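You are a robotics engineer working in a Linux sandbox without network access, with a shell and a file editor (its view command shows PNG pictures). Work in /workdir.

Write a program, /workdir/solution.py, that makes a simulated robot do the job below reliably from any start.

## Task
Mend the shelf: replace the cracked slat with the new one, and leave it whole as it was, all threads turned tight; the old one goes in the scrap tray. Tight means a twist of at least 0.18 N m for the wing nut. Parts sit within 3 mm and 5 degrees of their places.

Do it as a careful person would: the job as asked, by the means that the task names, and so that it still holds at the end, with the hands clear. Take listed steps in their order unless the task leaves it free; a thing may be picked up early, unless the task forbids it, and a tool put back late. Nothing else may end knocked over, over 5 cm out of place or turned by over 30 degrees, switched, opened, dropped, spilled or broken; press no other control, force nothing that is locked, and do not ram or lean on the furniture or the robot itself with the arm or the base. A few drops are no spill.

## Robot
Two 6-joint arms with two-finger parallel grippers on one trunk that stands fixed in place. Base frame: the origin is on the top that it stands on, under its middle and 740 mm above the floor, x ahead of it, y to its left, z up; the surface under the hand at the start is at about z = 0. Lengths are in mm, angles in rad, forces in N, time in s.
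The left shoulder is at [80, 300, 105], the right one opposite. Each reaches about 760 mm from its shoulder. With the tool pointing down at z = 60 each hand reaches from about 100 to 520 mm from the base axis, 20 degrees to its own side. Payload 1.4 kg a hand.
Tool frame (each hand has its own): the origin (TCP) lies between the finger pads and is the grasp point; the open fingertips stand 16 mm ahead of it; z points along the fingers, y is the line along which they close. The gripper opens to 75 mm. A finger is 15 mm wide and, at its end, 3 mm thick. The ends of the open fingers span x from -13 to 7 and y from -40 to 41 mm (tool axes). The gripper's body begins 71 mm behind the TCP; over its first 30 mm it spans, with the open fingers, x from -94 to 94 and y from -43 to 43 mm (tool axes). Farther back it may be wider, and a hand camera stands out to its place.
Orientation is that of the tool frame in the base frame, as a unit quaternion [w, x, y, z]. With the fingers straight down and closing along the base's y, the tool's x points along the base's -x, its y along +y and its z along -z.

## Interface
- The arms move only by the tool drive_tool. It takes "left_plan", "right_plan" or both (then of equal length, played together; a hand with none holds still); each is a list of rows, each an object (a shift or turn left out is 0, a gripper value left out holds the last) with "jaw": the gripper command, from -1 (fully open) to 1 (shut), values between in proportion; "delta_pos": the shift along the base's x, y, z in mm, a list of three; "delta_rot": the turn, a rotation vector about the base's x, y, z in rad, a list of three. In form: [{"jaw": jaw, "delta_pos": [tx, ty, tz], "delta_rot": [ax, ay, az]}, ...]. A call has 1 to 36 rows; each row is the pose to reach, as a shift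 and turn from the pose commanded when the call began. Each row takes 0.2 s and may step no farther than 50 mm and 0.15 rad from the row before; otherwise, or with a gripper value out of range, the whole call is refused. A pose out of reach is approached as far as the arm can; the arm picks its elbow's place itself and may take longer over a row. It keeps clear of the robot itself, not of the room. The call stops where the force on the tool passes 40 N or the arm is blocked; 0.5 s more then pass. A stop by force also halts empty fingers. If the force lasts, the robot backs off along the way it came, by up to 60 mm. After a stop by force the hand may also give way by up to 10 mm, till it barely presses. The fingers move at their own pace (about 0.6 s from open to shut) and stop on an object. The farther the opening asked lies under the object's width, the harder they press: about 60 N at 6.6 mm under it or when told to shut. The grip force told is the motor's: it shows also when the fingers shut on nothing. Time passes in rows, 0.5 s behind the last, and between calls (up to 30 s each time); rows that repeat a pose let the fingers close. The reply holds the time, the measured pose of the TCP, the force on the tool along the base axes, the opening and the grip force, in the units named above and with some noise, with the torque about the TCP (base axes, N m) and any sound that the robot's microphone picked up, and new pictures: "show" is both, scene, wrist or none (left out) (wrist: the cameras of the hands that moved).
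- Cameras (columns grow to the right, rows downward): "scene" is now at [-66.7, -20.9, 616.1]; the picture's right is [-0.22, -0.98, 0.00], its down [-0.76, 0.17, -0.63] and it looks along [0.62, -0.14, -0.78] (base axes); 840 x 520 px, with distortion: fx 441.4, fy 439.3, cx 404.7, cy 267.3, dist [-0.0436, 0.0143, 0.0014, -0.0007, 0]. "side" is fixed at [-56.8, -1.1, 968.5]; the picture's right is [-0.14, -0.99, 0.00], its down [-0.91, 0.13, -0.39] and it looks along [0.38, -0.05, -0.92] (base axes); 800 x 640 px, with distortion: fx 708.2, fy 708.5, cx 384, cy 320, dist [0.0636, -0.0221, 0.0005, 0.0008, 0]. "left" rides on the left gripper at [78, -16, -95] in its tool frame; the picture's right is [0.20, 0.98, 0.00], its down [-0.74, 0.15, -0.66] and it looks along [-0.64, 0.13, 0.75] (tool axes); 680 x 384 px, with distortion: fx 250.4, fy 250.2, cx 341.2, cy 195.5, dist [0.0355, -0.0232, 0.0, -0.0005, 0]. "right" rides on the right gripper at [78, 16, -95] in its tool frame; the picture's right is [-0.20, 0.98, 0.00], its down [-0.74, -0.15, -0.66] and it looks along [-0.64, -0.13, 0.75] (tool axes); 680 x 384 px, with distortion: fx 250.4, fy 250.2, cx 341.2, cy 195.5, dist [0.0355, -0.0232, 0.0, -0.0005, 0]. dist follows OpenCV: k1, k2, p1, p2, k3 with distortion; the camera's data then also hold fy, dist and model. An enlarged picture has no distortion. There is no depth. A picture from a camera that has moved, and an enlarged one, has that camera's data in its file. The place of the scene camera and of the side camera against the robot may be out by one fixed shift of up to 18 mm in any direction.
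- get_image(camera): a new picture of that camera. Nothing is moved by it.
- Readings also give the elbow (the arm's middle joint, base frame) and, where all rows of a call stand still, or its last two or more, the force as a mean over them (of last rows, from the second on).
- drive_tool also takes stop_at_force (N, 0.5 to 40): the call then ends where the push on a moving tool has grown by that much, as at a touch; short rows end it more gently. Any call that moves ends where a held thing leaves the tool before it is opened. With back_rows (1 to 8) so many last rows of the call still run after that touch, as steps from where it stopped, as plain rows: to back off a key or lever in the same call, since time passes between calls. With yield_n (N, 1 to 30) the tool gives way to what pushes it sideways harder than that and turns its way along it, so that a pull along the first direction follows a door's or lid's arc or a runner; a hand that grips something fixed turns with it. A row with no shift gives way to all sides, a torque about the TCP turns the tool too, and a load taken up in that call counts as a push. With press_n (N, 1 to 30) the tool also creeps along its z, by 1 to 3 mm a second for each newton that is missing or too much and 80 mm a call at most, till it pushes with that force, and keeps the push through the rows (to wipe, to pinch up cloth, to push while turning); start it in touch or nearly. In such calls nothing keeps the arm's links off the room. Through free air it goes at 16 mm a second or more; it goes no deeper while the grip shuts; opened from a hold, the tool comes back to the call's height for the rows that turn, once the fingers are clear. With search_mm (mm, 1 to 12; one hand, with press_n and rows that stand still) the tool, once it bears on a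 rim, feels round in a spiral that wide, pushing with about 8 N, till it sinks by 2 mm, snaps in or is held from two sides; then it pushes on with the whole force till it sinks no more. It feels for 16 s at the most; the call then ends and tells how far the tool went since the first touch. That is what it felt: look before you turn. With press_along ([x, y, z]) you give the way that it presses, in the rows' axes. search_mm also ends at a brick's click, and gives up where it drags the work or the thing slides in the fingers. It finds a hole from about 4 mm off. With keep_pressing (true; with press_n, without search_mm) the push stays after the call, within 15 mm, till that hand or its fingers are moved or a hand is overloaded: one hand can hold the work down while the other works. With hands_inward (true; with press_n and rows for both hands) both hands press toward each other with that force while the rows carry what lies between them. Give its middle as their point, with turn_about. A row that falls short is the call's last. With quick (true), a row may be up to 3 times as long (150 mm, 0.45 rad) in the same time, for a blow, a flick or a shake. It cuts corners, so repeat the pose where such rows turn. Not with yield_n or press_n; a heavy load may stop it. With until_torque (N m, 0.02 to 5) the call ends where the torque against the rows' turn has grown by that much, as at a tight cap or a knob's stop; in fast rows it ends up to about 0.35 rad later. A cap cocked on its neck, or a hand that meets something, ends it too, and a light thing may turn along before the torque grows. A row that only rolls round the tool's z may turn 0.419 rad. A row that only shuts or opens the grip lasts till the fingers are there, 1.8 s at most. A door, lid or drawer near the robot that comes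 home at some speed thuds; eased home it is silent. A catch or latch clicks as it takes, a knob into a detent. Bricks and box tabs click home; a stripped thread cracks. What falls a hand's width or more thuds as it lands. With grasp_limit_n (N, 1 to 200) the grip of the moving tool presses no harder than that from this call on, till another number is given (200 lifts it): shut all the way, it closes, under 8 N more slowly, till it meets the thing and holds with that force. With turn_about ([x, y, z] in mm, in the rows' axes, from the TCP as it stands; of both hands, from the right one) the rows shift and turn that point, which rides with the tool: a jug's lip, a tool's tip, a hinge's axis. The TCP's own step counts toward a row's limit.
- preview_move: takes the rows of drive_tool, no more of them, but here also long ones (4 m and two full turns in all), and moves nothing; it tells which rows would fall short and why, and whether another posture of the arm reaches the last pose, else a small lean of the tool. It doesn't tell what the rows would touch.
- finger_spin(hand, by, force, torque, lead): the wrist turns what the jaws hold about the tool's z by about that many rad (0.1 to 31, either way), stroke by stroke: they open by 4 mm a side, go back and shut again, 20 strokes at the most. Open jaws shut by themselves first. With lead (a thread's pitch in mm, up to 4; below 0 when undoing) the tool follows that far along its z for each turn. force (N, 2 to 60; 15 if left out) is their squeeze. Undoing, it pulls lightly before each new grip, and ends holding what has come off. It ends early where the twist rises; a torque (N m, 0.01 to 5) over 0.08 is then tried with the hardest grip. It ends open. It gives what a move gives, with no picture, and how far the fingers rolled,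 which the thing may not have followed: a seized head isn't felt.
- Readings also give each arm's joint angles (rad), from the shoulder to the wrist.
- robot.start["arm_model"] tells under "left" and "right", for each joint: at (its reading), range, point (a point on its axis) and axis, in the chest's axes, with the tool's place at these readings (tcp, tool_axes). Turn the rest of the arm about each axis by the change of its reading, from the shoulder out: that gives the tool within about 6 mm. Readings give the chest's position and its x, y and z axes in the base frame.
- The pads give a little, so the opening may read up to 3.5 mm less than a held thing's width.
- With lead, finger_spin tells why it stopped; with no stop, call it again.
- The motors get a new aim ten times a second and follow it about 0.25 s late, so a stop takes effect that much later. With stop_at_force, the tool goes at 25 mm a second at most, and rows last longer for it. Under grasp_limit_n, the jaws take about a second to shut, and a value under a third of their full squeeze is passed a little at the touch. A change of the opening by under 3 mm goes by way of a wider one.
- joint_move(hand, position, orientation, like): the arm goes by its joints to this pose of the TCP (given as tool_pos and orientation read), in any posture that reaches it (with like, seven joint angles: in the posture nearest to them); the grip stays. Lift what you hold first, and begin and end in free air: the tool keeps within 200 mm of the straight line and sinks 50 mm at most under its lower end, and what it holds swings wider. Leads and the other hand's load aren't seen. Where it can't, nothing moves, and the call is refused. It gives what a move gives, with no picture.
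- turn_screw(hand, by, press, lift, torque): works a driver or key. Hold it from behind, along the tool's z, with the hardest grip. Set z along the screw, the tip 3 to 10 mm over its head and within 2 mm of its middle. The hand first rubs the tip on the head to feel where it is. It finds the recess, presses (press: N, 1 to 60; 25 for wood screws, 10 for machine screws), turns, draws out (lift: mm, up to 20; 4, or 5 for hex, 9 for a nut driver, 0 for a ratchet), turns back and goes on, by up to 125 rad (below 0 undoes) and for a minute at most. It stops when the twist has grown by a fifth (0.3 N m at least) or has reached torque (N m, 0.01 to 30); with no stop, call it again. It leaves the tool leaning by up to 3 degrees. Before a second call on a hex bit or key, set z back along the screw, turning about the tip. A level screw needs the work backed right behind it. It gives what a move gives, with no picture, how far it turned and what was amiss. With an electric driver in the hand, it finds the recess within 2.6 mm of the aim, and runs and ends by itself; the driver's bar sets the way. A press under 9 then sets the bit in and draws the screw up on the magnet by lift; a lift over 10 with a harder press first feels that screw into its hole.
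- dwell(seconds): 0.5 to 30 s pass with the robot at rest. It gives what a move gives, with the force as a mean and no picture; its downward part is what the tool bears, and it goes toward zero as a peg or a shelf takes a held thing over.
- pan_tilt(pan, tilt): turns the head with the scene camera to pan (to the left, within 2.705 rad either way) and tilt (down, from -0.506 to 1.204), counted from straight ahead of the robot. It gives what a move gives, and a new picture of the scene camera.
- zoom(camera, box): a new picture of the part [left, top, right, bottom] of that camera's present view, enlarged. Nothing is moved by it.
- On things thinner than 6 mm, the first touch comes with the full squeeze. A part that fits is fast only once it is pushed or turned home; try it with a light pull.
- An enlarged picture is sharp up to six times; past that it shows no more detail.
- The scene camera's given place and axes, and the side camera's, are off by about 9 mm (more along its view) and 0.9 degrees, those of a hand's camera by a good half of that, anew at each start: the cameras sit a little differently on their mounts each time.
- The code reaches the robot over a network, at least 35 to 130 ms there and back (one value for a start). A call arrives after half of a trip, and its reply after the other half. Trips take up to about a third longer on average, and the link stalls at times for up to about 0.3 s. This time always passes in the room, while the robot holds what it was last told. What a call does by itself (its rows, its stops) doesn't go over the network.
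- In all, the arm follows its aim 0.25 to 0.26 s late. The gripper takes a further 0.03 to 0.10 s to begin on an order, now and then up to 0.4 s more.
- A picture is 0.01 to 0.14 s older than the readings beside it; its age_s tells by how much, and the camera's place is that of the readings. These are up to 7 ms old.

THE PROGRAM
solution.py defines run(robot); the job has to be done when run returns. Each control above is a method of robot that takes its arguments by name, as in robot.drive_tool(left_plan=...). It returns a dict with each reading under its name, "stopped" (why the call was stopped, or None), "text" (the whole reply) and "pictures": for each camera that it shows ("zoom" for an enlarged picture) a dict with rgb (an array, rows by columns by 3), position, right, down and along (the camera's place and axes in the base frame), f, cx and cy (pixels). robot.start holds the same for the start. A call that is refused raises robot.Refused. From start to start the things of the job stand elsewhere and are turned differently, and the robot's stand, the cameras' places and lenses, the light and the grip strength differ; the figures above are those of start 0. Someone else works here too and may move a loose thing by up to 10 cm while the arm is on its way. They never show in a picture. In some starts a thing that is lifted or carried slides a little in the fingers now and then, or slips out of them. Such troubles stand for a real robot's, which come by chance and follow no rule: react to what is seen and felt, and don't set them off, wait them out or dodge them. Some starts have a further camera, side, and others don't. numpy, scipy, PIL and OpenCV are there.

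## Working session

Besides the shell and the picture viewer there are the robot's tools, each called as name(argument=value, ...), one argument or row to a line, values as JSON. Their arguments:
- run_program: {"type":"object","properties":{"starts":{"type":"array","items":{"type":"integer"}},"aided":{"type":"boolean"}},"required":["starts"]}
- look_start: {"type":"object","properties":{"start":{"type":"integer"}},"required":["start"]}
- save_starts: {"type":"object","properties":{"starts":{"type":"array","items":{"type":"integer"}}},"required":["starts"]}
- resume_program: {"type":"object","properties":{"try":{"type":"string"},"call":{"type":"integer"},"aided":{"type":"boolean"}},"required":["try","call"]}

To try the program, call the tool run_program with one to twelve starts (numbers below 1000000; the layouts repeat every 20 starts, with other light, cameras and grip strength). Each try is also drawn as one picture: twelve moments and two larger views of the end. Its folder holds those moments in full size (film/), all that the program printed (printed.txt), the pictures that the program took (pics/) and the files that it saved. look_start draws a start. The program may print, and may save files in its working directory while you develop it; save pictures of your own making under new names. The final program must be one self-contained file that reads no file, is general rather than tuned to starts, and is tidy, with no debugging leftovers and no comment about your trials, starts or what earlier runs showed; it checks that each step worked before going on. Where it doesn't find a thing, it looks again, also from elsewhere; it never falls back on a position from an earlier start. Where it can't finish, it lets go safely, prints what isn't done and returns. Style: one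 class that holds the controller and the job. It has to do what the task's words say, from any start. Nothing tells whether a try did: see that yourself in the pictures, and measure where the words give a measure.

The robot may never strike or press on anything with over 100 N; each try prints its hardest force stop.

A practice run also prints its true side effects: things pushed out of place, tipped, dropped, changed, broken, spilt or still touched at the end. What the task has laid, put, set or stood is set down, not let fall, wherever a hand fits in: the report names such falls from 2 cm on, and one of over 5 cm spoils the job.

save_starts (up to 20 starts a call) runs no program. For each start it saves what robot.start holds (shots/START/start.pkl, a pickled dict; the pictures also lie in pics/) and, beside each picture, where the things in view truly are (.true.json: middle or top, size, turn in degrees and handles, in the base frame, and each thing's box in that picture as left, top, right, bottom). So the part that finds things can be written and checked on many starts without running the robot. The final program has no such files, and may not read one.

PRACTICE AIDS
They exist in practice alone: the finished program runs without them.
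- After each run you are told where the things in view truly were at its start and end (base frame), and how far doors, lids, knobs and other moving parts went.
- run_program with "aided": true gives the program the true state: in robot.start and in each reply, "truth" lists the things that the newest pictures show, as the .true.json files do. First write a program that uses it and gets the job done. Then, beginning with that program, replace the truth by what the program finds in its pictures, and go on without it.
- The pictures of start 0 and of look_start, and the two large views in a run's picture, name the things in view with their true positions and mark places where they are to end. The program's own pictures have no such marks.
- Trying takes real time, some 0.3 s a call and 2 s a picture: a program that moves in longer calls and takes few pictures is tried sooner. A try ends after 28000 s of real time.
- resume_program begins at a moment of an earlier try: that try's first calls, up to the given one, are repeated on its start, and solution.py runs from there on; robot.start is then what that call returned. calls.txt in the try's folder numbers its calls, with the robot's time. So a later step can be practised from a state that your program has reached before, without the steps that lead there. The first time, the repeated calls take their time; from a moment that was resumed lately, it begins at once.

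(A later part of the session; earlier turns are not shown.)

```bash
cd /workdir && cat dev/dbg.py dev/x2.py dev/build.sh dev/show.py dev/u.py
```

```text
import pickle, time
np.set_printoptions(suppress=True, precision=1, linewidth=200)
DEG = np.array([1, 1, 1, 57.3, 57.3, 57.3])


def show(T):
    return '[%.1f %.1f %.1f y%.1f t%.1f]' % (*T[:3, 3], np.degrees(yaw_of(T)), np.degrees(tilt_of(T)))


class Tap:
    def __init__(self, robot, outer):
        self.__dict__.update(r=robot, o=outer, calls=0, start=robot.start, Refused=robot.Refused)

    def __getattr__(self, k):
        def f(**kw):
            self.calls += 1
            r = getattr(self.r, k)(**kw)
            if 'truth' in r: self.o.readings['truth'] = r['truth']
            if r.get('pictures'): self.o.raw = list(r['pictures'].values())[0]
            odd = [l for l in r['text'].split('\n') if 'sound' in l or 'heard' in l]
            if r.get('stopped') or odd: self.o.say('!!', k, r.get('stopped'), odd)
            return r
        return f


def traced(name, after=None):
    def f(self, *a, **k):
        self.depth += 1
        if after is None: self.say('>', name, *[x.name for x in a if hasattr(x, 'name')])
        try:
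            r = getattr(ShelfMender, name)(self, *a, **k)
            self.say('<', name, getattr(r, 'name', r), after(self, *a, **k) if after else '')
        finally:
            self.depth -= 1
        return r
    return f


def heldinfo(s, arm, *a, **k):
    return '%s gap %.1f F %s Tz %.2f' % (s.about(arm.held) if arm.held else '', s.opening(arm), s.force(arm), s.readings[arm.name + '_wrist_torque'][2])


class Debug(ShelfMender):
    n = depth = 0
    save = True

    def __init__(self, robot):
        super().__init__(Tap(robot, self))
        f = [t for t in robot.start.get('truth', []) if t['name'] == 'shelf frame']
        self.F0 = np.array(f[0]['centre']) * (1, 1, 0) if f else np.zeros(3)

    def say(self, *a):
        print('%d %ds' % (self.robot.calls, self.readings['time']) + ' ' * self.depth, *a)

    def truth(self, name, near):
        T = self.readings.get('truth') or []
        c = [(np.r_[(np.array(t['centre']) - self.F0)[:2], t['foot_top_z'][0]], t['yaw'] + 90, t['tilt']) for t in T if name in t['name'] and 'centre' in t]
        return '%s y%d t%d' % min(c, key=lambda a: norm(a[0] - near)) if c else ''

    def about(self, part):
        return show(part.pose) + ' true ' + self.truth(part.name, part.pose[:3, 3])

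    def picture(self, camera, lens, point=None, enlarged=1.0):
        v = super().picture(camera, lens, point, enlarged)
        self.n += 1
        v.n = self.n
        self.view = v
        return v

    def dump(self, v, tag):
        if not self.save: return
        names = ('FRAME', 'SLAT', 'OLD_SLAT', 'BATTEN', 'COLLAR', 'NUT', 'TRAY')
        parts = [([k for k in names if globals()[k] is p.shape][0], p.pose, p.seated) for p in self.parts]
        d = dict(v.__dict__, rgb=cv2.imencode('.png', self.raw['rgb'])[1], parts=parts, hands=[(self.tool(a), self.opening(a)) for a in self.arms], truth=self.readings.get('truth'), F0=self.F0,
                 readings=[self.reading(a) for a in self.arms], tag=tag, base=self.base)
        pickle.dump(d, open(f'v{v.n:03d}.pkl', 'wb'))

    def best_fit(self, *a):
        self.fit = ShelfMender.best_fit(*a)
        return self.fit

    def look(self, arm, point=None, enlarged=1.0):
        before = self.tool(arm)
        v = super().look(arm, point, enlarged)
        self.say(f'  look v{v.n} {arm.name[0]} x{enlarged} {v.placed} {self.fit.share:.2f} {self.fit.count}', step_between(before, self.tool(arm)) * DEG)
        self.dump(v, 'look')
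        return v

    def fit_part(self, v, part, prior):
        r = super().fit_part(v, part, prior)
        self.say(f'  fit v{v.n} {part.name} {r} {self.fit.share:.2f} {self.fit.count}', self.fit.step * DEG, self.about(part))
        self.dump(v, self.parts.index(part) if False else [p is part for p in self.parts].index(True))
        return r

    def see_nut(self, arm, nut):
        r = super().see_nut(arm, nut)
        self.say(f'  nut v{self.n} {r} {self.fit.share:.2f}', self.about(nut))
        self.dump(self.view, [p is nut for p in self.parts].index(True))
        return r

    def calibrate_camera(self, arm):
        r = super().calibrate_camera(arm)
        self.say(f'  cal v{self.n} {r} {self.fit.share:.2f} {self.fit.count}', arm.mount[:3, 3])
        self.view.pose = self.tool(arm) @ arm.mount
        self.dump(self.view, 'cal')
        return r

    reach = traced('reach', lambda s, arm, t, *a, **k: step_between(t, s.tool(arm)) * DEG)
    ease = traced('ease', lambda s, arm, t: str(step_between(t[-1], s.tool(arm)) * DEG) + heldinfo(s, arm))
    shut = traced('shut', heldinfo)
    jiggle = traced('jiggle', heldinfo)
    twist = traced('twist', lambda s, arm, angle, **k: '%d ' % np.degrees(angle) + heldinfo(s, arm))
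    for _n in ('pick', 'place', 'move_part', 'unscrew', 'prepare', 'lower', 'start_nut', 'tighten'):
        locals()[_n] = traced(_n)

    def checkpoint(self, k):
        """state at step k, for resume_program at call self.robot.calls"""
        shapes = {id(globals()[n]): n for n in SHAPES}

        class P(pickle.Pickler):
            def persistent_id(s, o): return shapes.get(id(o))
        with open(f'cp{k:02d}_call{self.robot.calls}.pkl', 'wb') as f:
            P(f).dump(dict({a: b for a, b in self.__dict__.items() if a not in ('robot', 'view', 'raw')}, _calls=self.robot.calls, _k=k))
        self.say('== checkpoint', k)

    @classmethod
    def restore(cls, robot, path):
        class U(pickle.Unpickler):
            def persistent_load(s, n): return globals()[n]
        self = cls.__new__(cls)
        self.__dict__.update(U(open(path, 'rb')).load())
        self.robot = Tap(robot, self)
        self.robot.calls = self._calls
        self.readings.update({k: v for k, v in robot.start.items() if k != 'pictures'})
        for p in self.parts: p.__dict__.update({k: v for k, v in KINDS[p.name].items() if k != 'shape'})
        return self


SHAPES = ('FRAME', 'SLAT', 'OLD_SLAT', 'BATTEN', 'COLLAR', 'NUT', 'TRAY', 'TABLE')


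def setup(m):
    T = m.find_shelf(view_of(m.readings['pictures']['scene']))
    m.base = inv(pose(T[:3, 3] * (1, 1, 0), rot_z(yaw_of(T))))
    for b in m.arms:
        b.aim = b.last_look = m.reading(b); b.ready = False
        s = np.sign(b.foot[1])
        b.rest = m.base @ hand_at((330, 430 * s, 125), 0.4 * s, 0.15)
    m.old = m.slats[1]; m.old.shape = OLD_SLAT
    m.make_way(None)
    for pan in (0.5, -0.5, 0):
        m.robot.pan_tilt(pan=pan, tilt=0.95)
    m.robot.get_image(camera='side')
    t = [t for t in m.readings['truth'] if t['name'] == 'slat' and t['centre'][2] < 10][0]
    m.new = m.part('slat', m.old.home[:3, 3]); m.new.seated = False; m.parts.append(m.new)
    m.new.pose = pose((np.array(t['centre']) - m.F0) * (1, 1, 0), rot_z(np.radians(t['yaw'] + 90)))


def park_nut(m, nut, x):
    arm = m.unscrew(nut)
    goals = [pose((x, 33, 32), rot_z(y)) for y in np.arange(0, 6.28, 0.2)]
    return m.place(arm, max(goals, key=lambda g: m.room(arm, g @ inv(arm.grip))))


def seat(m, p, rim):
    p.seated = m.move_part(p, p.home, rim)
    return p.seated


def pics(m):
    a = m.arms[0]; m.make_way(a)
    for p, y in (((-94, -33, 75), 90), ((70, -33, 75), 20), ((-94, 138, 70), 30)):
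        m.travel(a, hand_at(p, np.radians(y), 0.2), gap=75); m.look(a); m.dump(m.hand_picture(a, np.array(p) * (1, 1, 0) + (0, 0, 35), 3.0), 'x')
    return True


def screw(m, nut):
    plan = m.plan_turning(nut)
    return m.start_nut(nut, plan) and m.tighten(nut, plan)


def test_tight(m, n):
    a = m.working
    m.readings.update(m.robot.dwell(seconds=1)); m.say(heldinfo(m, a))
    for k in range(n):
        m.send(a, m.path(a, m.screwing(a.held, m.aimed(a), -0.03)) + [m.reading_for(a, m.screwing(a.held, m.aimed(a), -0.03)[-1])] * 3)
        m.say(k, step_between(a.aim, m.reading(a)) * DEG, heldinfo(m, a))
    m.send(a, m.path(a, [m.tool(a)])); m.release_nut(a)
    return True


STEPS = [lambda m: park_nut(m, m.nuts[0], -48), lambda m: park_nut(m, m.nuts[1], 22),
         lambda m: m.move_part(m.collars[0], pose((-48, 99, 32))), lambda m: m.move_part(m.collars[1], pose((10, 99, 32))),
         lambda m: m.move_part(m.battens[0], pose((-162, 0, 0))), lambda m: m.move_part(m.battens[1], pose((-20, -104, 32), rot_z(np.pi / 2))),
         lambda m: m.move_part(m.old, pose((5, 380, 4)), 35), pics, lambda m: seat(m, m.new, RAIL_Z),
         lambda m: seat(m, m.battens[1], STUD_Z), lambda m: seat(m, m.battens[0], STUD_Z),
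         lambda m: seat(m, m.collars[1], STUD_Z), lambda m: seat(m, m.collars[0], STUD_Z),
         lambda m: screw(m, m.nuts[1]), lambda m: test_tight(m, 5), lambda m: screw(m, m.nuts[0]), lambda m: test_tight(m, 40)]
RESUME = None


def run(robot):
    if RESUME:
        m = Debug.restore(robot, RESUME); k0 = m._k
    else:
        m = Debug(robot); setup(m); k0 = 0
    for k in range(k0, len(STEPS)):
        m.checkpoint(k)
        if not STEPS[k](m): break
    print('\n' * 60)
#!/bin/bash
# build.sh [debug-file]: concatenates src into core.py (final) and solution.py (with debug tail if given)
cd /workdir; cat src/[a-z]_*.py > core.py; cat core.py "$@" > solution.py; python3 -m py_compile solution.py
"""show.py run cols width n n n ... (suffix r = raw)"""
from u import *
ims=[]
for n in sys.argv[4:]:
    run=sys.argv[1]
    if ':' in n: run,n=n.split(':')
    v=loadv(f'runs/{run}/v{int(n.rstrip("r")):03d}*')
    im=v.raw[:,:,::-1].copy() if n.endswith('r') else overlay(v,v.bodies+v.hand,[TB],1.5 if int(sys.argv[3])>700 else 1)
    cv2.putText(im,n,(5,25),0,.8,(255,255,0),2); ims.append(im)
tile(ims,int(sys.argv[2]),int(sys.argv[3]))
import sys,pickle,time,json,glob,os
sys.path.insert(0,'/workdir')
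from core import *
np.set_printoptions(suppress=True,precision=2,linewidth=170)
def toolpose(r,h):
    q=r[h+'_orientation'];return pose(r[h+'_tool_pos'],Rotation.from_quat([*q[1:],q[0]]).as_matrix())
def fingers(T,gap): return [body(FINGERS[s],T@pose((0,s*gap/2,0))) for s in SIDES]
def shelf():
    B=[body(FRAME,pose())]+[body(OLD_SLAT if y==-33 else SLAT,pose((0,y,20))) for y in SLAT_YS]
    for s in SIDES: B+=[body(BATTEN,pose((s*94,0,32))),body(COLLAR,pose((s*94,0,46))),body(NUT,pose((s*94,0,54)))]
    return B
TB=body(TABLE,pose())
def overlay(v,subj,others,sc=1,spacing=4,gamma=1):
    im=cv2.resize((255*(v.rgb[:,:,::-1]/255)**gamma).astype(np.uint8),None,fx=sc,fy=sc,interpolation=cv2.INTER_CUBIC)
    P,_,_=visible_edges(v,subj,others,spacing)
    for u in (project(v,P)+.5)*sc-.5: cv2.circle(im,(int(round(u[0]*16)),int(round(u[1]*16))),10,(0,255,0),-1,cv2.LINE_AA,4)
    return im
def tile(ims,cols,w,out='/workdir/dev/t.png'):
    ims=[cv2.resize(i,(w,int(i.shape[0]*w/i.shape[1])),interpolation=cv2.INTER_AREA) for i in ims]
    H=max(i.shape[0] for i in ims);ims=[np.pad(i,((0,H-i.shape[0]),(0,0),(0,0))) for i in ims]
    while len(ims)%cols: ims.append(ims[0]*0)
    cv2.imwrite(out,np.vstack([np.hstack(ims[i:i+cols]) for i in range(0,len(ims),cols)]))
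def loadpic(path):
    p=json.load(open(path[:-4]+'.json')); p={k:(np.array(v,float) if isinstance(v,list) else v) for k,v in p.items()}
    p['rgb']=cv2.imread(path)[:,:,::-1].copy(); return p
def loadv(path):
    d=pickle.load(open(glob.glob(path)[0],'rb'));v=SimpleNamespace(**d);v.raw=cv2.imdecode(d['rgb'],1);v.rgb=cv2.GaussianBlur(v.raw.astype(np.float32),(0,0),.8)
    v.bodies=[body(FRAME,pose(),seated=True,name='FRAME')]+[body(globals()[n],T,seated=s,name=n) for n,T,s in d['parts']]
    v.hand=[b for T,g in d['hands'] for b in fingers(T,g)+[body(PALM,T)]]
    return v
```

```bash
cd /workdir && wc -l runs/007*/printed.txt && grep -n "checkpoint" runs/007_start10/printed.txt && awk '/checkpoint 8/,/checkpoint 13/' runs/007_start10/printed.txt | grep -v " look " | cut -c1-170
```

```text
   353 runs/007_start0/printed.txt
   774 runs/007_start10/printed.txt
   310 runs/007_start11/printed.txt
   265 runs/007_start2/printed.txt
   332 runs/007_start4/printed.txt
   456 runs/007_start7/printed.txt
  2490 total
1:6 13s == checkpoint 0
115:137 361s == checkpoint 1
199:229 635s == checkpoint 2
222:248 668s == checkpoint 3
246:269 707s == checkpoint 4
270:285 742s == checkpoint 5
293:300 780s == checkpoint 6
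329:329 857s == checkpoint 7
333:339 882s == checkpoint 8
359:359 934s == checkpoint 9
386:378 980s == checkpoint 10
424:410 1082s == checkpoint 11
449:433 1127s == checkpoint 12
474:454 1166s == checkpoint 13
555:546 1450s == checkpoint 14
562:554 1461s == checkpoint 15
672:679 1784s == checkpoint 16
339 882s == checkpoint 8
339 882s  > move_part slat
339 882s   > pick slat
341 890s     fit v93 slat True 0.72 86 [-0.7 -0.1 -0.1 -0.   0.   0.2] [132.3 -260.1 -0.1 y-176.8 t0.0] true [ 133. -260.    0.] y183 t0
342 893s    < reach None [ 1.1 -0.2 -0.6  0.3 -0.3 -0.2]
343 897s    < ease None [ 1.2 -0.7  1.  -0.1 -0.3  0. ] gap 58.8 F [3.9 0.7 0.8] Tz -0.07
344 897s     fit v94 slat True 0.75 112 [ 0.1 -0.7 -0.1 -0.  -0.1 -0. ] [132.4 -260.8 -0.2 y-176.8 t0.1] true [ 133. -260.    0.] y183 t0
345 900s    < reach None [ 1.1 -0.5 -0.8 -0.3 -0.3  0. ]
346 901s    < shut True  gap 43.3 F [0.2 0.4 0.3] Tz 0.01
347 904s    < ease None [-1.7  0.7 -3.6  0.2  0.8 -0.2][130.5 -260.5 10.2 y-176.8 t0.7] true [ 131. -259.    9.] y183 t1 gap 43.3 F [-1.9  0.7 -1.2] Tz -0.04
348 907s   < pick True 
348 907s   > place right
350 913s     fit v95 slat True 0.67 79 [-0.2 -0.2 -0.4 -0.3 -0.4  0.1] [-1.0 -34.8 41.2 y-179.9 t0.6] true [  0. -35.  41.] y180 t1
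353 922s    < reach None [-0.3  0.2 -1.3 -0.1  0.2 -0.2]
353 922s    > lower right
354 925s     < ease None [ 0.4 -0.5  2.7  0.1 -0.2 -0.1][0.4 -33.5 28.4 y179.9 t0.2] true [  1. -33.  28.] y180 t0 gap 43.3 F [-3.2 -2.7 -0.5] Tz -0.04
355 927s     < ease None [-0.2 -0.2  3.3  0.1 -0.2 -0.1][-0.2 -33.1 22.6 y179.9 t0.2] true [  1. -33.  22.] y180 t0 gap 43.3 F [1.3 0.  0.5] Tz 0.04
356 929s     < ease None [-0.3  0.   3.   0.  -0.3  0.1][-0.2 -33.0 20.0 y-179.9 t0.3] true [  1. -33.  20.] y180 t0 gap 43.3 F [1.4 1.4 1.9] Tz 0.06
356 929s    < lower True 
359 934s     fit v96 slat True 0.71 97 [ 0.1 -0.1 -0.1 -0.1 -0.1  0.1] [-0.2 -33.1 19.9 y-179.8 t0.4] true [  1. -33.  20.] y180 t0
359 934s   < place True 
359 934s  < move_part True 
359 934s == checkpoint 9
359 934s  > move_part batten
359 934s   > pick batten
361 938s     fit v97 batten True 0.92 134 [0.1 0.3 0.  0.1 0.  0. ] [-19.8 -103.1 33.3 y-90.1 t0.6] true [ -19. -103.   32.] y270 t0
362 942s    < reach None [-0.2  0.2  0.5  0.  -0.1  0.1]
363 945s    < ease None [ 0.6  0.1  1.4  0.1 -0.4 -0. ] gap 42.8 F [0.1 1.3 0.6] Tz -0.06
364 945s     fit v98 batten True 0.71 128 [-0.2 -0.3  0.  -0.  -0.  -0.1] [-20.0 -103.4 33.3 y-90.2 t0.6] true [ -19. -103.   32.] y270 t0
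365 948s    < reach None [-0.  -0.7 -0.  -0.1  0.1 -0.1]
366 949s    < shut True  gap 27.6 F [ 0.1 -0.3 -0.2] Tz 0.03
367 953s    < ease None [-1.6 -1.  -3.2 -0.2  0.5 -0. ][-21.8 -104.7 44.1 y-90.2 t0.7] true [ -22. -105.   41.] y-90 t1 gap 27.6 F [ 1.8  1.1 -0.8] Tz -0.03
368 955s   < pick True 
368 955s   > place right
370 961s     fit v99 batten True 0.85 101 [ 0.2 -0.2 -0.1  0.1 -0.2  0.2] [93.4 0.7 73.1 y0.3 t0.5] true [94.  0. 71.] y0 t1
371 964s    < reach None [-0.4 -1.   0.1 -0.4 -0.1 -0.2]
371 964s    > lower right
372 967s     < ease None [-0.1 -0.  -1.1 -0.   0.2 -0.1][93.8 -0.0 57.0 y-0.1 t0.2] true [94.  0. 56.] y0 t1 gap 27.6 F [-0.8  0.1 -1.2] Tz -0.02
373 970s     < ease None [-0.   0.3 -0.  -0.   0.1  0. ][94.0 0.3 48.0 y0.0 t0.1] true [94.  0. 47.] y0 t1 gap 27.6 F [0.9 1.2 0. ] Tz -0.02
374 973s     < ease None [ 0.6  0.2  1.   0.1 -0.1  0. ][94.6 0.3 40.0 y0.0 t0.2] true [95.  0. 39.] y0 t1 gap 27.6 F [-0.1  0.2  0.1] Tz -0.01
375 975s     < ease None [ 0.4  0.4  1.8  0.  -0.2 -0. ][94.5 0.4 32.8 y-0.0 t0.2] true [95.  0. 32.] y0 t1 gap 27.6 F [-0.9 -0.9  0.8] Tz 0.05
375 975s    < lower True 
378 980s     fit v100 batten True 0.78 86 [ 0.2 -0.   0.   0.   0.   0.1] [94.7 0.4 32.8 y0.0 t0.2] true [95.  0. 32.] y0 t0
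378 980s   < place True 
378 980s  < move_part True 
378 980s == checkpoint 10
378 980s  > move_part batten
378 980s   > pick batten
380 987s     fit v101 batten True 0.93 149 [ 0.1 -0.5 -0.  -0.1 -0.  -0.1] [-161.5 0.7 1.4 y0.1 t0.2] true [-160.    1.    0.] y0 t0
381 990s    < reach None [-0.6 -0.2 -0.9 -0.1 -0.1 -0. ]
382 993s    < ease None [ 0.2 -0.1  0.7 -0.  -0.2  0. ] gap 42.5 F [ 0.3 -0.5 -0.4] Tz -0.05
383 993s     fit v102 batten True 0.86 129 [-0.  -0.   0.  -0.1 -0.  -0.1] [-161.5 0.7 1.4 y-0.0 t0.1] true [-160.    1.    0.] y0 t0
384 995s    < shut True  gap 27.6 F [0.  1.5 1.1] Tz 0.04
385 998s    < ease None [-0.4 -3.  -3.9 -0.9  0.1 -0.1][-162.2 -2.6 11.5 y0.2 t0.8] true [-161.   -2.    8.] y0 t1 gap 27.6 F [-0.4  0.8 -1.5] Tz -0.02
386 1002s   < pick True 
386 1002s   > place right
388 1005s     fit v103 batten True 0.65 58 [ 0.2  0.   0.1 -0.   0.2 -0.1] [-92.3 -1.1 72.3 y-0.2 t0.3] true [-92.  -1.  70.] y0 t1
391 1014s    < reach None [-0.3  0.4 -0.2  0.  -0.1  0.1]
391 1014s    > lower right
392 1017s     < ease None [ 1.   2.1  6.4  0.7 -0.4  0. ][-92.9 2.3 64.2 y0.0 t0.8] true [-93.   2.  62.] y0 t1 gap 27.6 F [0.2 0.5 2.9] Tz 0.02
393 1024s     < jiggle None [-93.0 2.9 64.3 y-0.1 t1.1] true [-94.   3.  61.] y0 t1 gap 27.6 F [0.3 0.8 2.2] Tz -0.01
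394 1026s     < ease None [ 0.9  2.4  8.8  1.1 -0.4 -0.3][-93.0 2.8 64.1 y-0.3 t1.2] true [-94.   3.  61.] y0 t1 gap 27.6 F [-1.5 -0.5  4.2] Tz 0.02
395 1032s     < jiggle None [-92.7 2.9 64.2 y-0.3 t1.3] true [-94.   3.  61.] y0 t1 gap 27.6 F [-2.8 -1.9  0.5] Tz -0.03
396 1034s     < ease None [ 1.2  2.5  8.9  1.2 -0.4 -0.3][-92.6 2.9 64.1 y-0.3 t1.3] true [-94.   3.  61.] y0 t1 gap 27.6 F [-1.8 -1.1  3.4] Tz -0.04
397 1041s     < jiggle None [-92.6 3.1 64.2 y-0.0 t1.3] true [-93.   3.  61.] y0 t1 gap 27.6 F [-1.1 -1.2  0.8] Tz -0.04
398 1043s     < ease None [ 1.5  2.7  8.8  1.3 -0.5 -0.2][-92.4 3.1 64.0 y-0.2 t1.3] true [-93.   3.  61.] y0 t1 gap 27.6 F [-1.4 -0.7  5. ] Tz -0.11
399 1050s     < jiggle None [-93.8 3.0 64.0 y-0.2 t1.4] true [-94.   3.  60.] y0 t1 gap 27.6 F [-0.8 -2.1  2. ] Tz 0.00
400 1052s     < ease None [ 0.3  2.4  8.8  1.3 -0.5 -0.2][-93.5 2.8 63.9 y-0.2 t1.3] true [-94.   3.  61.] y0 t1 gap 27.6 F [0.3 0.5 5.2] Tz 0.00
401 1059s     < jiggle None [-92.5 3.1 64.2 y-0.2 t1.5] true [-93.   3.  60.] y0 t1 gap 27.6 F [-1.1 -1.1  1.3] Tz -0.03
402 1061s     < ease None [ 1.1  2.8  8.7  1.4 -0.4 -0.3][-92.7 3.3 64.0 y-0.3 t1.5] true [-93.   3.  60.] y0 t1 gap 27.6 F [-2.1 -1.7  3.1] Tz 0.03
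403 1068s     < jiggle None [-93.1 -0.6 58.1 y-0.3 t0.1] true [-93.  -1.  57.] y0 t0 gap 27.6 F [-0.4  0.2 -0.6] Tz -0.02
404 1071s     < ease None [ 0.4  0.2  1.7  0.2 -0.  -0.2][-93.6 0.3 50.8 y-0.2 t0.2] true [-94.   1.  49.] y0 t0 gap 27.6 F [-1.   0.3  0. ] Tz 0.00
405 1073s     < ease None [ 0.4 -0.   1.7  0.3 -0.1 -0. ][-93.6 0.0 43.5 y-0.0 t0.3] true [-93.   0.  42.] y0 t0 gap 27.6 F [ 0.1  0.5 -0.4] Tz 0.02
406 1076s     < ease None [ 0.9  0.1  1.3  0.  -0.2 -0.2][-93.0 0.1 35.7 y-0.2 t0.2] true [-93.   0.  34.] y0 t0 gap 27.6 F [0.1 2.3 0. ] Tz -0.01
407 1078s     < ease None [ 0.6  0.5  3.7  0.3 -0.2 -0. ][-93.3 0.7 32.7 y-0.0 t0.4] true [-93.   1.  32.] y0 t0 gap 27.6 F [0.  0.9 2.5] Tz 0.01
407 1078s    < lower True 
410 1082s     fit v104 batten True 0.63 94 [-0.4  0.5  0.  -0.1 -0.1 -0.5] [-93.8 1.2 32.8 y-0.6 t0.4] true [-93.   1.  32.] y0 t0
410 1082s   < place True 
410 1082s  < move_part True 
410 1082s == checkpoint 11
410 1082s  > move_part collar
410 1082s   > pick collar
413 1088s     fit v106 collar True 0.84 86 [ 1. -0. -0. -0.  0. -0.] [11.3 99.0 32.1 y0.0 t0.3] true [11. 99. 32.] y0 t0
414 1091s    < reach None [ 0.1 -0.6  1.2 -0.  -0.1 -0.1]
415 1095s    < ease None [-0.2  0.3  0.2 -0.1  0.   0. ] gap 38.4 F [-1.1 -2.   0.6] Tz -0.03
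417 1095s     fit v108 collar True 0.81 89 [ 0.3  0.4  0.  -0.   0.   0. ] [11.6 99.5 32.2 y0.0 t0.3] true [11. 99. 32.] y0 t0
418 1096s    < shut True  gap 22.6 F [1.3 2.  1. ] Tz 0.00
419 1100s    < ease None [-0.7 -2.1 -5.1 -0.7  0.5 -0.1][10.4 97.4 41.0 y-0.0 t0.7] true [10. 97. 40.] y0 t1 gap 22.6 F [2.6 3.4 0.4] Tz -0.02
420 1101s   < pick True 
420 1101s   > place right
423 1106s     fit v110 collar True 0.93 65 [ 0.1 -0.2  0.1 -0.6  0.5  0. ] [93.5 0.2 66.8 y0.2 t1.5] true [93. -1. 67.] y0 t1
426 1115s    < reach None [ 0.3  0.5  1.5  0.3 -0.1 -0.1]
426 1115s    > lower right
427 1117s     < ease None [ 0.9  1.2  1.4  0.4 -0.4 -0. ][95.0 1.3 60.9 y-0.0 t0.6] true [94.  0. 61.] y0 t1 gap 22.6 F [-0.1 -1.5 -0.7] Tz 0.00
428 1120s     < ease None [ 0.3  0.8  1.9  0.2 -0.3  0.1][94.4 0.9 53.8 y0.1 t0.4] true [94.  0. 54.] y0 t1 gap 22.6 F [-3.1 -1.6 -1.3] Tz -0.02
429 1122s     < ease None [ 0.2  0.9  1.1  0.3 -0.3  0.2][94.3 1.0 45.9 y0.2 t0.4] true [94.  0. 46.] y0 t1 gap 22.6 F [0.9 0.6 1.1] Tz -0.02
429 1122s    < lower True 
433 1127s     fit v112 collar True 0.99 58 [ 0.2 -0.4 -0.1 -0.   0.1  0. ] [94.5 0.6 45.8 y0.2 t0.4] true [94.  0. 46.] y0 t0
433 1127s   < place True 
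433 1127s  < move_part True 
433 1127s == checkpoint 12
433 1127s  > move_part collar
433 1127s   > pick collar
436 1132s     fit v114 collar True 0.63 72 [ 1.5  0.3 -0.1 -0.   0.  -0.1] [-45.4 101.6 31.8 y0.1 t0.4] true [-47. 101.  32.] y0 t0
437 1136s    < reach None [-0.3 -1.4 -0.8 -0.4 -0.  -0.1]
438 1139s    < ease None [-0.   0.7  0.3  0.  -0.1  0. ] gap 37.6 F [-0.5 -0.2  0.9] Tz -0.04
440 1139s     fit v116 collar True 0.63 75 [ 0.6  0.4  0.  -0.   0.  -0. ] [-44.8 102.0 31.8 y0.1 t0.4] true [-47. 101.  32.] y0 t0
441 1141s    < shut True  gap 22.9 F [-1.5 -2.   1.1] Tz 0.04
442 1144s    < ease None [-1.  -2.1 -4.8 -0.7  0.5  0.2][-46.3 99.9 41.0 y0.3 t0.6] true [-48.  99.  41.] y1 t1 gap 22.9 F [-0.9 -1.7 -1.9] Tz 0.04
443 1146s   < pick True 
443 1146s   > place right
446 1150s     fit v118 collar True 0.91 70 [-0.  -0.3  0.  -0.8  0.8 -0. ] [-95.6 0.1 70.7 y-0.0 t1.5] true [-96.  -1.  71.] y0 t1
447 1154s    < reach None [-0.  -0.6  0.  -0.2 -0.1  0.3]
447 1154s    > lower right
448 1156s     < ease None [ 0.4  0.3  0.6  0.3 -0.  -0. ][-93.6 0.4 58.6 y-0.0 t0.3] true [-94.  -1.  58.] y0 t1 gap 22.9 F [-0.9 -0.9 -1.1] Tz 0.04
449 1159s     < ease None [ 1.   1.1  2.   0.6 -0.2 -0.1][-93.0 1.3 51.6 y-0.1 t0.6] true [-93.   0.  51.] y0 t1 gap 22.9 F [0.8 1.1 1.8] Tz -0.01
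450 1161s     < ease None [ 0.6  0.5  3.1  0.4  0.  -0.2][-93.4 0.6 46.1 y-0.2 t0.4] true [-94.  -1.  46.] y0 t1 gap 22.9 F [0.1 2.  2. ] Tz -0.01
450 1161s    < lower True 
454 1166s     fit v120 collar True 0.92 59 [-0.3 -0.2 -0.1 -0.   0.1  0.1] [-93.7 0.4 46.0 y-0.1 t0.4] true [-94.  -1.  46.] y0 t0
454 1166s   < place True 
454 1166s  < move_part True 
454 1166s == checkpoint 13
```

```bash
cd /workdir && awk '/checkpoint 13/,/checkpoint 16/' runs/007_start10/printed.txt | grep -v " look " | cut -c1-170 | awk 'NR<28 || (NR>55 && NR<110) || NR>138'
```

```text
454 1166s == checkpoint 13
454 1166s  > start_nut wing nut
454 1166s   > pick wing nut
457 1171s     fit v122 wing nut True 0.91 144 [ 0.6  0.2  0.  -0.   0.   0.1] [23.2 35.1 33.2 y126.0 t0.7] true [24. 35. 32.] y126 t0
458 1175s    < reach None [ 0.1 -1.3  0.  -0.1  0.1 -0. ]
459 1178s    < ease None [ 0.5  1.9  1.6  0.3 -0.3  0.1] gap 30.8 F [-0.6  0.   0.9] Tz -0.03
461 1178s     fit v124 wing nut True 0.93 161 [ 0.  -0.   0.   0.   0.  -0.1] [23.2 35.0 33.2 y125.9 t0.7] true [24. 35. 32.] y126 t0
463 1185s    < reach None [ 0.3  0.7 -0.4 -0.  -0.  -0. ]
464 1186s    < shut True  gap 14.9 F [-0.3 -0.4  0.5] Tz 0.00
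465 1189s    < ease None [-0.8 -1.  -3.4 -0.4  0.3  0.4][22.2 33.9 43.8 y126.2 t0.2] true [23. 34. 42.] y126 t1 gap 14.9 F [-0.6 -0.9 -1.7] Tz -0.05
466 1190s   < pick True 
469 1196s    fit v126 wing nut True 0.93 120 [-0.1  0.  -0.  -0.6 -0.3 -0.1] [95.5 0.4 68.9 y-177.6 t0.9] true [95.  1. 67.] y183 t1
472 1205s   < reach None [-0.  -0.5  0.4 -0.  -0.   0.1]
473 1208s   < ease None [ 0.8  0.5  5.9  0.4 -0.5 -0.1][94.9 0.6 62.3 y-177.6 t0.6] true [94.  1. 61.] y183 t0 gap 14.9 F [3.3 2.1 3.6] Tz 0.07
475 1208s    fit v128 wing nut True 0.95 123 [-0.  -0.  -0.1 -0.2  0.1 -0.2] [95.7 -0.0 62.1 y-177.8 t0.5] true [94.  1. 61.] y183 t0
476 1216s   < jiggle None [95.6 0.1 61.9 y-177.8 t0.9] true [94.  1. 61.] y182 t0 gap 14.9 F [-0.1  0.2  0.5] Tz -0.02
478 1216s    fit v130 wing nut True 0.91 118 [-0.   0.1  0.  -0.2  0.3 -0.2] [95.6 0.1 61.9 y-178.0 t0.6] true [94.  1. 61.] y182 t0
480 1230s   < ease None [-0.4 -0.1  4.5 -0.5  0.   0.5][95.3 -0.2 60.8 y-7.5 t0.9] true [94.  1. 61.] y-7 t0 gap 14.9 F [-2.6 -1.8 -0.7] Tz 0.08
482 1230s    fit v132 wing nut True 0.94 121 [ 0.  -0.   0.   0.4 -0.1  0.4] [94.5 -1.0 61.0 y-7.1 t0.5] true [94.  1. 61.] y-7 t0
483 1234s   < ease None [ 0.1 -0.1 -7.3 -1.   0.8 -0.2][94.3 -1.4 61.7 y-7.3 t1.7] true [95.  1. 61.] y-7 t0 gap 14.5 F [-1.5 -1.5 -3.6] Tz 0.00
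484 1237s   < ease None [ 0.6  0.3  0.5 -0.8  0.3  0. ][95.0 -1.0 61.5 y-7.1 t1.2] true [95.  1. 61.] y-7 t0 gap 14.5 F [4.6 3.7 2. ] Tz -0.05
485 1238s  < start_nut True 
485 1238s  > tighten wing nut
487 1246s    nut v133 True 0.88 [94.5 -0.0 61.6 y-7.0 t0.1] true [95.  1. 61.] y-7 t0
489 1249s    nut v134 True 0.85 [94.5 -0.0 61.6 y-7.0 t0.1] true [95.  1. 61.] y-7 t0
490 1251s   < shut True  gap 14.6 F [0.7 0.8 0.8] Tz -0.01
491 1256s   < twist None -180 [94.2 0.2 61.0 y173.3 t0.4] true [95.  1. 60.] y173 t0 gap 14.6 F [ 0.6 -0.6 -0.3] Tz 0.10
540 1427s   < shut True  gap 14.7 F [0.9 0.6 0. ] Tz 0.04
541 1432s   < twist None -180 [93.5 0.0 54.3 y173.6 t0.2] true [94. -1. 54.] y174 t0 gap 14.7 F [-2.9 -1.5 -0.2] Tz 0.12
544 1442s    nut v145 True 0.92 [93.8 0.0 54.3 y174.0 t0.0] true [94. -1. 54.] y174 t0
545 1444s   < shut True  gap 14.8 F [-1.  -0.2  0.8] Tz -0.01
546 1444s   !! drive_tool stopped in row 10 (right hand): the torque grew by the amount asked; the commanded pose is now the measured one []
546 1450s   < twist stopped in row 10 (right hand): the torque grew by the amount asked; the commanded pose is now the measured one -181 [93.9 -0.6 54.2 y110.0 t0.5] true
546 1450s  < tighten True 
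546 1450s == checkpoint 14
547 1451s [93.9 -0.6 54.2 y110.0 t0.5] true [94. -1. 54.] y110 t0 gap 14.8 F [-0.9 -0.8 -0.1] Tz 0.00
548 1453s 0 [ 0.2 -0.3  0.  -0.1  0.1  1.5] [94.0 -0.9 54.2 y109.8 t0.6] true [94. -1. 54.] y110 t0 gap 14.8 F [-0.4 -0.8 -0.2] Tz 0.15
549 1454s 1 [ 0.2 -0.3  0.  -0.1 -0.   2.3] [94.1 -0.8 54.2 y108.9 t0.6] true [94. -1. 54.] y110 t0 gap 14.8 F [ 0.4 -0.7  0.1] Tz 0.34
550 1456s 2 [ 0.1 -0.3  0.  -0.1 -0.1  2.7] [94.0 -0.8 54.2 y107.6 t0.6] true [94. -1. 54.] y108 t0 gap 14.9 F [ 0.  -0.6  0.6] Tz 0.36
551 1457s 3 [ 0.1 -0.3  0.  -0.1 -0.2  2.7] [94.0 -0.8 54.2 y105.9 t0.7] true [94. -1. 54.] y107 t0 gap 14.9 F [ 1.  -0.4  0.8] Tz 0.37
552 1459s 4 [ 0.1 -0.4  0.  -0.2 -0.2  2.9] [94.1 -0.8 54.2 y104.3 t0.8] true [94. -1. 54.] y105 t0 gap 14.9 F [-0.1 -1.4  0.9] Tz 0.36
554 1461s == checkpoint 15
554 1461s  > start_nut wing nut
554 1461s   > pick wing nut
557 1468s     fit v147 wing nut True 0.96 139 [-0.2  0.8  0.1 -0.   0.  -0. ] [-46.1 36.2 31.7 y57.1 t0.8] true [-46.  35.  32.] y57 t0
558 1472s    < reach None [ 0.3  0.4  0.7  0.  -0.2  0.1]
559 1475s    < ease None [ 0.2 -1.1 -0.5  0.   0.1  0.1] gap 31.1 F [-0.3 -0.9 -0.3] Tz -0.01
561 1475s     fit v149 wing nut True 0.97 152 [0.1 0.1 0.1 0.  0.1 0.1] [-46.0 36.3 31.8 y57.2 t0.8] true [-46.  35.  32.] y57 t0
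562 1477s    < shut True  gap 14.8 F [0.5 0.8 0.4] Tz 0.00
563 1480s    < ease None [-1.7 -2.4 -4.8 -0.8  0.4 -0. ][-48.1 33.5 41.0 y57.2 t0.2] true [-49.  33.  41.] y57 t1 gap 14.8 F [ 1.1  0.2 -0.2] Tz -0.01
564 1481s   < pick True 
567 1485s    fit v151 wing nut True 0.94 105 [-0.   0.5  0.5 -0.2  0.2 -0.1] [-95.1 -0.3 68.9 y47.6 t0.7] true [-95.  -2.  69.] y48 t1
569 1492s   < reach None [ 0.1 -0.4 -0.1 -0.   0.  -0.2]
570 1495s   < ease None [ 0.9  1.5  6.3  0.6 -0.4 -0. ][-92.9 1.6 62.7 y47.5 t0.7] true [-92.  -1.  63.] y47 t0 gap 14.8 F [-0.1  0.5  2.9] Tz 0.03
572 1495s    fit v153 wing nut True 0.94 105 [ 0.  -0.   0.  -0.1 -0.  -0.1] [-92.7 1.4 62.5 y47.3 t0.7] true [-93.  -1.  63.] y47 t0
573 1503s   < jiggle None [-93.5 1.6 60.4 y47.4 t0.6] true [-94.   0.  61.] y47 t0 gap 14.8 F [ 0.5 -0.7  1.6] Tz -0.03
575 1503s    fit v155 wing nut True 0.95 105 [-0.  -0.1  0.  -0.3 -0.2 -0. ] [-94.5 1.9 60.2 y47.3 t0.8] true [-94.   0.  61.] y47 t0
577 1516s   < ease None [ 0.1 -2.3  4.9 -0.4 -0.2  0.3][-94.4 -0.5 59.5 y-117.4 t0.9] true [-94.   0.  61.] y243 t0 gap 14.8 F [-1.6 -2.2  0.2] Tz 0.04
579 1516s    fit v157 wing nut True 0.95 106 [-0.1  0.2  0.1 -0.1 -0.1  0. ] [-93.6 -1.4 60.8 y-117.0 t1.2] true [-94.   0.  61.] y243 t0
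580 1519s   < ease None [-0.  -0.1 -5.5 -0.5  0.2 -0.1][-93.7 -1.6 63.3 y-117.0 t1.7] true [-94.   1.  62.] y243 t1 gap 14.8 F [ 0.1 -0.1 -5.6] Tz -0.05
581 1522s   < ease None [ 0.1 -0.1  0.2 -0.5  0.1  0.2][-93.6 -1.6 61.0 y-116.8 t1.6] true [-94.   1.  61.] y243 t0 gap 14.9 F [-0.8 -0.8 -0.8] Tz 0.03
582 1523s  < start_nut True 
582 1523s  > tighten wing nut
584 1529s    nut v158 True 0.95 [-94.4 0.3 61.1 y-116.7 t0.1] true [-94.   1.  61.] y243 t0
585 1531s   < shut True  gap 39.9 F [-1.3 -0.6 -0.1] Tz -0.02
586 1535s   < twist None -113 [-94.9 -2.4 60.7 y130.7 t0.2] true [-94.  -1.  60.] y130 t0 gap 39.9 F [ 0.1 -1.9 -0.4] Tz 0.09
589 1542s    nut v159 True 0.93 [-94.4 0.1 60.7 y130.5 t0.0] true [-94.  -1.  60.] y130 t0
590 1544s   < shut True  gap 14.4 F [-0.5 -0.3  0.5] Tz 0.01
591 1548s   < twist None -113 [-94.7 -1.6 60.5 y18.3 t0.1] true [-94.  -1.  60.] y19 t0 gap 14.5 F [ 0.  -2.  -0.8] Tz 0.07
594 1556s    nut v160 True 0.96 [-94.2 0.1 60.9 y18.4 t0.0] true [-94.  -1.  60.] y18 t0
596 1560s    nut v161 True 0.95 [-93.3 -0.2 61.0 y18.5 t0.1] true [-94.  -1.  60.] y18 t0
597 1562s   < shut True  gap 14.9 F [-0.3 -1.8 -0.6] Tz 0.01
598 1567s   < twist None -136 [-93.4 -0.6 60.4 y-117.1 t0.4] true [-94.  -1.  60.] y243 t0 gap 14.9 F [1.5 1.9 0.3] Tz 0.10
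601 1574s    nut v162 True 0.97 [-94.4 0.0 60.2 y-116.9 t0.1] true [-94.  -1.  60.] y243 t0
602 1576s   < shut True  gap 39.6 F [ 1.   2.7 -0.6] Tz 0.01
603 1580s   < twist None -113 [-95.1 -1.0 59.7 y130.6 t0.8] true [-95.  -1.  59.] y131 t0 gap 39.6 F [ 2.3  2.4 -0.3] Tz 0.09
606 1587s    nut v163 True 0.94 [-94.7 0.3 59.6 y130.4 t0.1] true [-95.  -1.  59.] y131 t0
607 1589s   < shut True  gap 14.5 F [-0.3 -0.1  0.4] Tz -0.01
608 1593s   < twist None -112 [-95.0 -2.0 59.1 y18.3 t0.5] true [-95.  -1.  59.] y19 t0 gap 14.4 F [-0.2 -2.5  0.2] Tz 0.10
611 1601s    nut v164 True 0.96 [-94.5 0.2 59.6 y18.3 t0.1] true [-95.  -1.  59.] y19 t0
613 1605s    nut v165 True 0.97 [-94.9 0.1 59.4 y18.5 t0.1] true [-95.  -1.  59.] y19 t0
662 1739s   < twist None -135 [-94.8 -0.9 55.0 y-116.8 t0.2] true [-95.  -1.  55.] y243 t0 gap 14.7 F [-0.2 -2.5 -1.2] Tz 0.12
665 1746s    nut v176 True 0.95 [-94.6 0.3 54.8 y-116.7 t0.1] true [-95.  -1.  55.] y243 t0
666 1748s   < shut True  gap 39.8 F [-0.7  1.   0.2] Tz -0.05
667 1752s   < twist None -113 [-94.8 -1.6 54.2 y130.7 t0.6] true [-95.  -1.  54.] y131 t0 gap 39.8 F [-1.3 -3.   0.1] Tz 0.09
670 1759s    nut v177 True 0.95 [-94.6 0.3 54.3 y130.9 t0.1] true [-95.  -1.  54.] y131 t0
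671 1761s   < shut True  gap 14.9 F [0.5 1.4 1.2] Tz -0.02
672 1766s   < twist None -113 [-95.2 -1.9 53.7 y18.7 t0.4] true [-95.  -1.  54.] y19 t0 gap 14.9 F [-1.3 -1.6  0.1] Tz 0.16
675 1774s    nut v178 True 0.95 [-94.3 0.3 54.7 y18.6 t0.0] true [-95.  -1.  54.] y19 t0
677 1778s    nut v179 True 0.95 [-94.3 0.1 54.9 y18.4 t0.0] true [-95.  -1.  54.] y19 t0
678 1780s   < shut True  gap 14.8 F [-1.   0.2  0.7] Tz 0.00
679 1780s   !! drive_tool stopped in row 7 (right hand): the torque grew by the amount asked; the commanded pose is now the measured one []
679 1784s   < twist stopped in row 7 (right hand): the torque grew by the amount asked; the commanded pose is now the measured one -135 [-94.5 0.1 54.7 y-25.6 t0.5] true 
679 1784s  < tighten True 
679 1784s == checkpoint 16
```

```bash
cd /workdir && grep -n '!!' runs/007*/printed.txt | cut -c1-260; echo; awk '/checkpoint 1/,0' runs/007_start11/printed.txt | grep -v " look " | cut -c1-170 | grep -v '^$' | sed -n '50,100p'
```

```text
runs/007_start10/printed.txt:552:546 1444s   !! drive_tool stopped in row 10 (right hand): the torque grew by the amount asked; the commanded pose is now the measured one []
runs/007_start10/printed.txt:669:679 1780s   !! drive_tool stopped in row 7 (right hand): the torque grew by the amount asked; the commanded pose is now the measured one []
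runs/007_start4/printed.txt:3:7 11s  !! drive_tool stopped in row 5 (right hand): the arm was blocked (forearm on something outside); the commanded pose is now the measured one []
runs/007_start4/printed.txt:160:182 531s  !! drive_tool stopped in row 5 (right hand): the force on the tool passed its limit at 40 N (the readings are from after the stop); the commanded pose is now the measured one []
runs/007_start4/printed.txt:209:224 605s  !! drive_tool stopped in row 5 (right hand): the force on the tool passed its limit at 40 N (the readings are from after the stop); the commanded pose is now the measured one []

213 536s    nut v58 True 0.90 [93.9 0.5 58.1 y28.2 t0.1] true [93. -1. 58.] y28 t0
214 538s   < shut True  gap 39.6 F [1.7 1.5 0.6] Tz 0.05
215 540s   < twist None 66 [93.4 -0.4 58.5 y94.4 t0.3] true [93. -1. 58.] y94 t0 gap 39.6 F [-9.9 -5.3  0.5] Tz -0.11
218 548s    nut v59 True 0.95 [93.9 -0.2 58.3 y93.4 t0.0] true [93. -1. 58.] y94 t0
220 551s    nut v60 True 0.96 [93.9 -0.4 58.2 y93.1 t0.0] true [93. -1. 58.] y94 t0
221 553s   < shut True  gap 14.8 F [-2.8 -1.5 -0.2] Tz -0.04
222 557s   < twist None 114 [93.4 -0.9 58.8 y-153.0 t0.6] true [93. -1. 58.] y205 t0 gap 14.8 F [-13.1  -5.    0.2] Tz -0.10
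225 563s    nut v61 True 0.90 [94.0 0.4 58.7 y-155.0 t0.0] true [93. -1. 58.] y205 t0
227 567s    nut v62 True 0.90 [94.1 0.2 58.7 y-154.9 t0.0] true [93. -1. 58.] y205 t0
228 569s   < shut True  gap 39.6 F [ 2.6  1.6 -0.2] Tz 0.01
229 571s   < twist None 69 [92.9 0.6 58.6 y-85.3 t0.4] true [93. -1. 59.] y-86 t0 gap 39.6 F [-13.6  -5.8  -0.2] Tz -0.11
232 579s    nut v63 True 0.94 [94.0 -0.2 58.9 y-86.1 t0.0] true [93. -1. 59.] y-86 t0
234 583s    nut v64 True 0.94 [94.0 -0.3 58.9 y-86.1 t0.0] true [93. -1. 59.] y-86 t0
235 584s   < shut True  gap 14.6 F [2.8 2.4 2.4] Tz 0.03
236 588s   < twist None 113 [92.8 0.1 59.4 y26.5 t0.2] true [93. -1. 59.] y25 t0 gap 14.6 F [3.6 2.1 1.8] Tz -0.08
239 594s    nut v65 True 0.90 [94.0 0.3 59.4 y25.7 t0.0] true [93. -1. 59.] y25 t0
241 598s    nut v66 True 0.90 [93.9 0.6 59.4 y25.6 t0.1] true [93. -1. 59.] y25 t0
242 600s   < shut True  gap 39.5 F [ 2.4  1.9 -0.4] Tz 0.00
243 602s   < twist None 69 [93.9 -0.9 59.6 y94.6 t0.3] true [94. -1. 59.] y94 t0 gap 39.5 F [-12.6  -6.9  -0.5] Tz -0.12
246 610s    nut v67 True 0.93 [94.0 -0.2 59.5 y93.6 t0.0] true [93. -1. 59.] y94 t0
248 613s    nut v68 True 0.92 [94.0 -0.1 59.5 y93.7 t0.0] true [93. -1. 59.] y94 t0
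249 615s   < shut True  gap 14.8 F [1.4 1.1 0.7] Tz 0.05
250 619s   < twist None 113 [93.2 -0.4 59.9 y-153.7 t0.6] true [94. -1. 60.] y205 t0 gap 14.8 F [-8.3 -4.5  0.4] Tz -0.08
251 621s   < ease None [-0.   0.4 -7.5 -0.2  0.2  0.1][93.1 -0.1 60.4 y-153.6 t0.3] true [94. -1. 60.] y205 t0 gap 14.8 F [0.8 0.7 0.2] Tz 0.04
252 624s   < ease None [-0.4  0.4  0.   0.1  0.  -0.7][92.8 0.0 60.0 y-154.3 t0.7] true [94. -1. 60.] y204 t0 gap 14.8 F [-7.2 -4.4 -2. ] Tz -0.05
255 630s    nut v69 True 0.89 [94.0 0.4 59.9 y-154.9 t0.0] true [94. -1. 60.] y204 t0
257 634s    nut v70 True 0.88 [94.1 0.3 59.9 y-154.9 t0.0] true [94. -1. 60.] y204 t0
258 635s   < shut True  gap 39.4 F [ 0.4  0.1 -1. ] Tz 0.03
259 638s   < twist None 69 [93.5 0.5 60.3 y-85.2 t0.4] true [94. -1. 60.] y-86 t0 gap 39.4 F [-11.5  -5.7  -0.3] Tz -0.13
260 640s   < ease None [ 1.4 -0.6 -7.4 -0.7  0.1  0.7][94.7 -0.4 60.9 y-84.5 t0.7] true [95.  0. 60.] y-85 t0 gap 39.4 F [-3.2 -0.8 -0.5] Tz 0.04
261 643s   < ease None [ 0.9 -0.3  0.4 -0.1 -0.1 -0.1][94.4 0.1 60.7 y-85.3 t0.3] true [95.  0. 60.] y-86 t0 gap 39.4 F [5.5 2.9 2.9] Tz -0.01
264 651s    nut v71 True 0.95 [94.0 -0.0 60.1 y-86.8 t0.0] true [95.  0. 60.] y-86 t0
265 652s   < shut True  gap 14.6 F [1.7 2.1 0.1] Tz -0.04
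266 656s   < twist None 114 [93.9 -1.0 60.7 y26.4 t0.4] true [95.  0. 60.] y27 t0 gap 14.6 F [-9.5 -4.5  0.3] Tz -0.11
267 659s   < ease None [-0.3  0.7 -6.9 -0.2  0.1  0.4][93.5 -0.3 61.7 y26.8 t0.2] true [95.  0. 60.] y28 t0 gap 14.6 F [ 3.8  1.9 -1.2] Tz -0.03
268 662s   < ease None [-0.5  0.5  0.2  0.2 -0.1 -0.2][93.5 -0.4 60.9 y26.2 t0.5] true [95.  0. 60.] y27 t0 gap 14.6 F [4.8 3.1 2.2] Tz -0.02
271 669s    nut v72 True 0.92 [94.0 0.4 60.5 y27.8 t0.0] true [95.  0. 60.] y27 t0
272 671s   < shut True  gap 39.8 F [-1.3 -1.6  0.8] Tz -0.01
273 673s   < twist None 67 [93.4 0.3 60.7 y94.2 t0.1] true [95.  0. 60.] y93 t0 gap 39.8 F [-11.1  -5.5  -0.2] Tz -0.15
274 676s   < ease None [ 0.1  0.  -6.9 -0.6  0.3  0.6][93.3 0.1 61.8 y94.8 t0.6] true [95.  0. 60.] y94 t0 gap 39.8 F [3.1 1.1 0. ] Tz 0.05
275 679s   < ease None [-0.2  0.3  0.8 -0.2  0.1 -0.2][93.2 0.6 61.4 y94.0 t0.2] true [95.  0. 60.] y93 t0 gap 39.8 F [-0.9 -1.3 -0.2] Tz -0.03
278 686s    nut v73 True 0.94 [94.0 -0.1 60.7 y92.4 t0.0] true [95.  0. 60.] y93 t0
280 689s    nut v74 True 0.94 [94.0 -0.2 60.6 y92.2 t0.0] true [95.  0. 60.] y93 t0
281 691s   < shut True  gap 15.0 F [-1.7 -0.5  0.4] Tz 0.04
282 694s   < twist None 115 [93.1 -0.6 61.2 y-153.5 t0.2] true [95.  0. 61.] y204 t0 gap 15.0 F [-12.9  -6.4  -0.5] Tz -0.07
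283 697s   < ease None [ 0.7 -0.5 -7.3 -0.4  0.4  0.1][93.7 -1.2 61.8 y-153.4 t0.7] true [95. -1. 61.] y205 t0 gap 15.0 F [1.4 0.6 0.1] Tz 0.03
284 700s   < ease None [-0.2  0.3  0.5 -0.1  0.2 -0.4][92.9 -0.3 61.7 y-153.8 t0.4] true [95. -1. 61.] y204 t0 gap 14.6 F [8.6 5.1 3.8] Tz -0.03
287 707s    nut v75 True 0.88 [94.0 0.4 61.2 y-154.8 t0.0] true [95. -1. 61.] y204 t0
288 709s   < shut True  gap 39.8 F [2.7 2.  0.1] Tz 0.02
289 711s   < twist None 69 [93.8 -1.0 61.6 y-85.7 t0.3] true [95. -1. 61.] y-87 t0 gap 39.8 F [-9.  -3.9 -0.5] Tz -0.09
290 714s   < ease None [ 0.7 -0.3 -7.4 -0.8  0.2  0.6][94.3 -1.6 62.1 y-85.0 t1.1] true [95. -1. 61.] y-86 t0 gap 39.8 F [-3.6 -0.5  0.6] Tz -0.02
```

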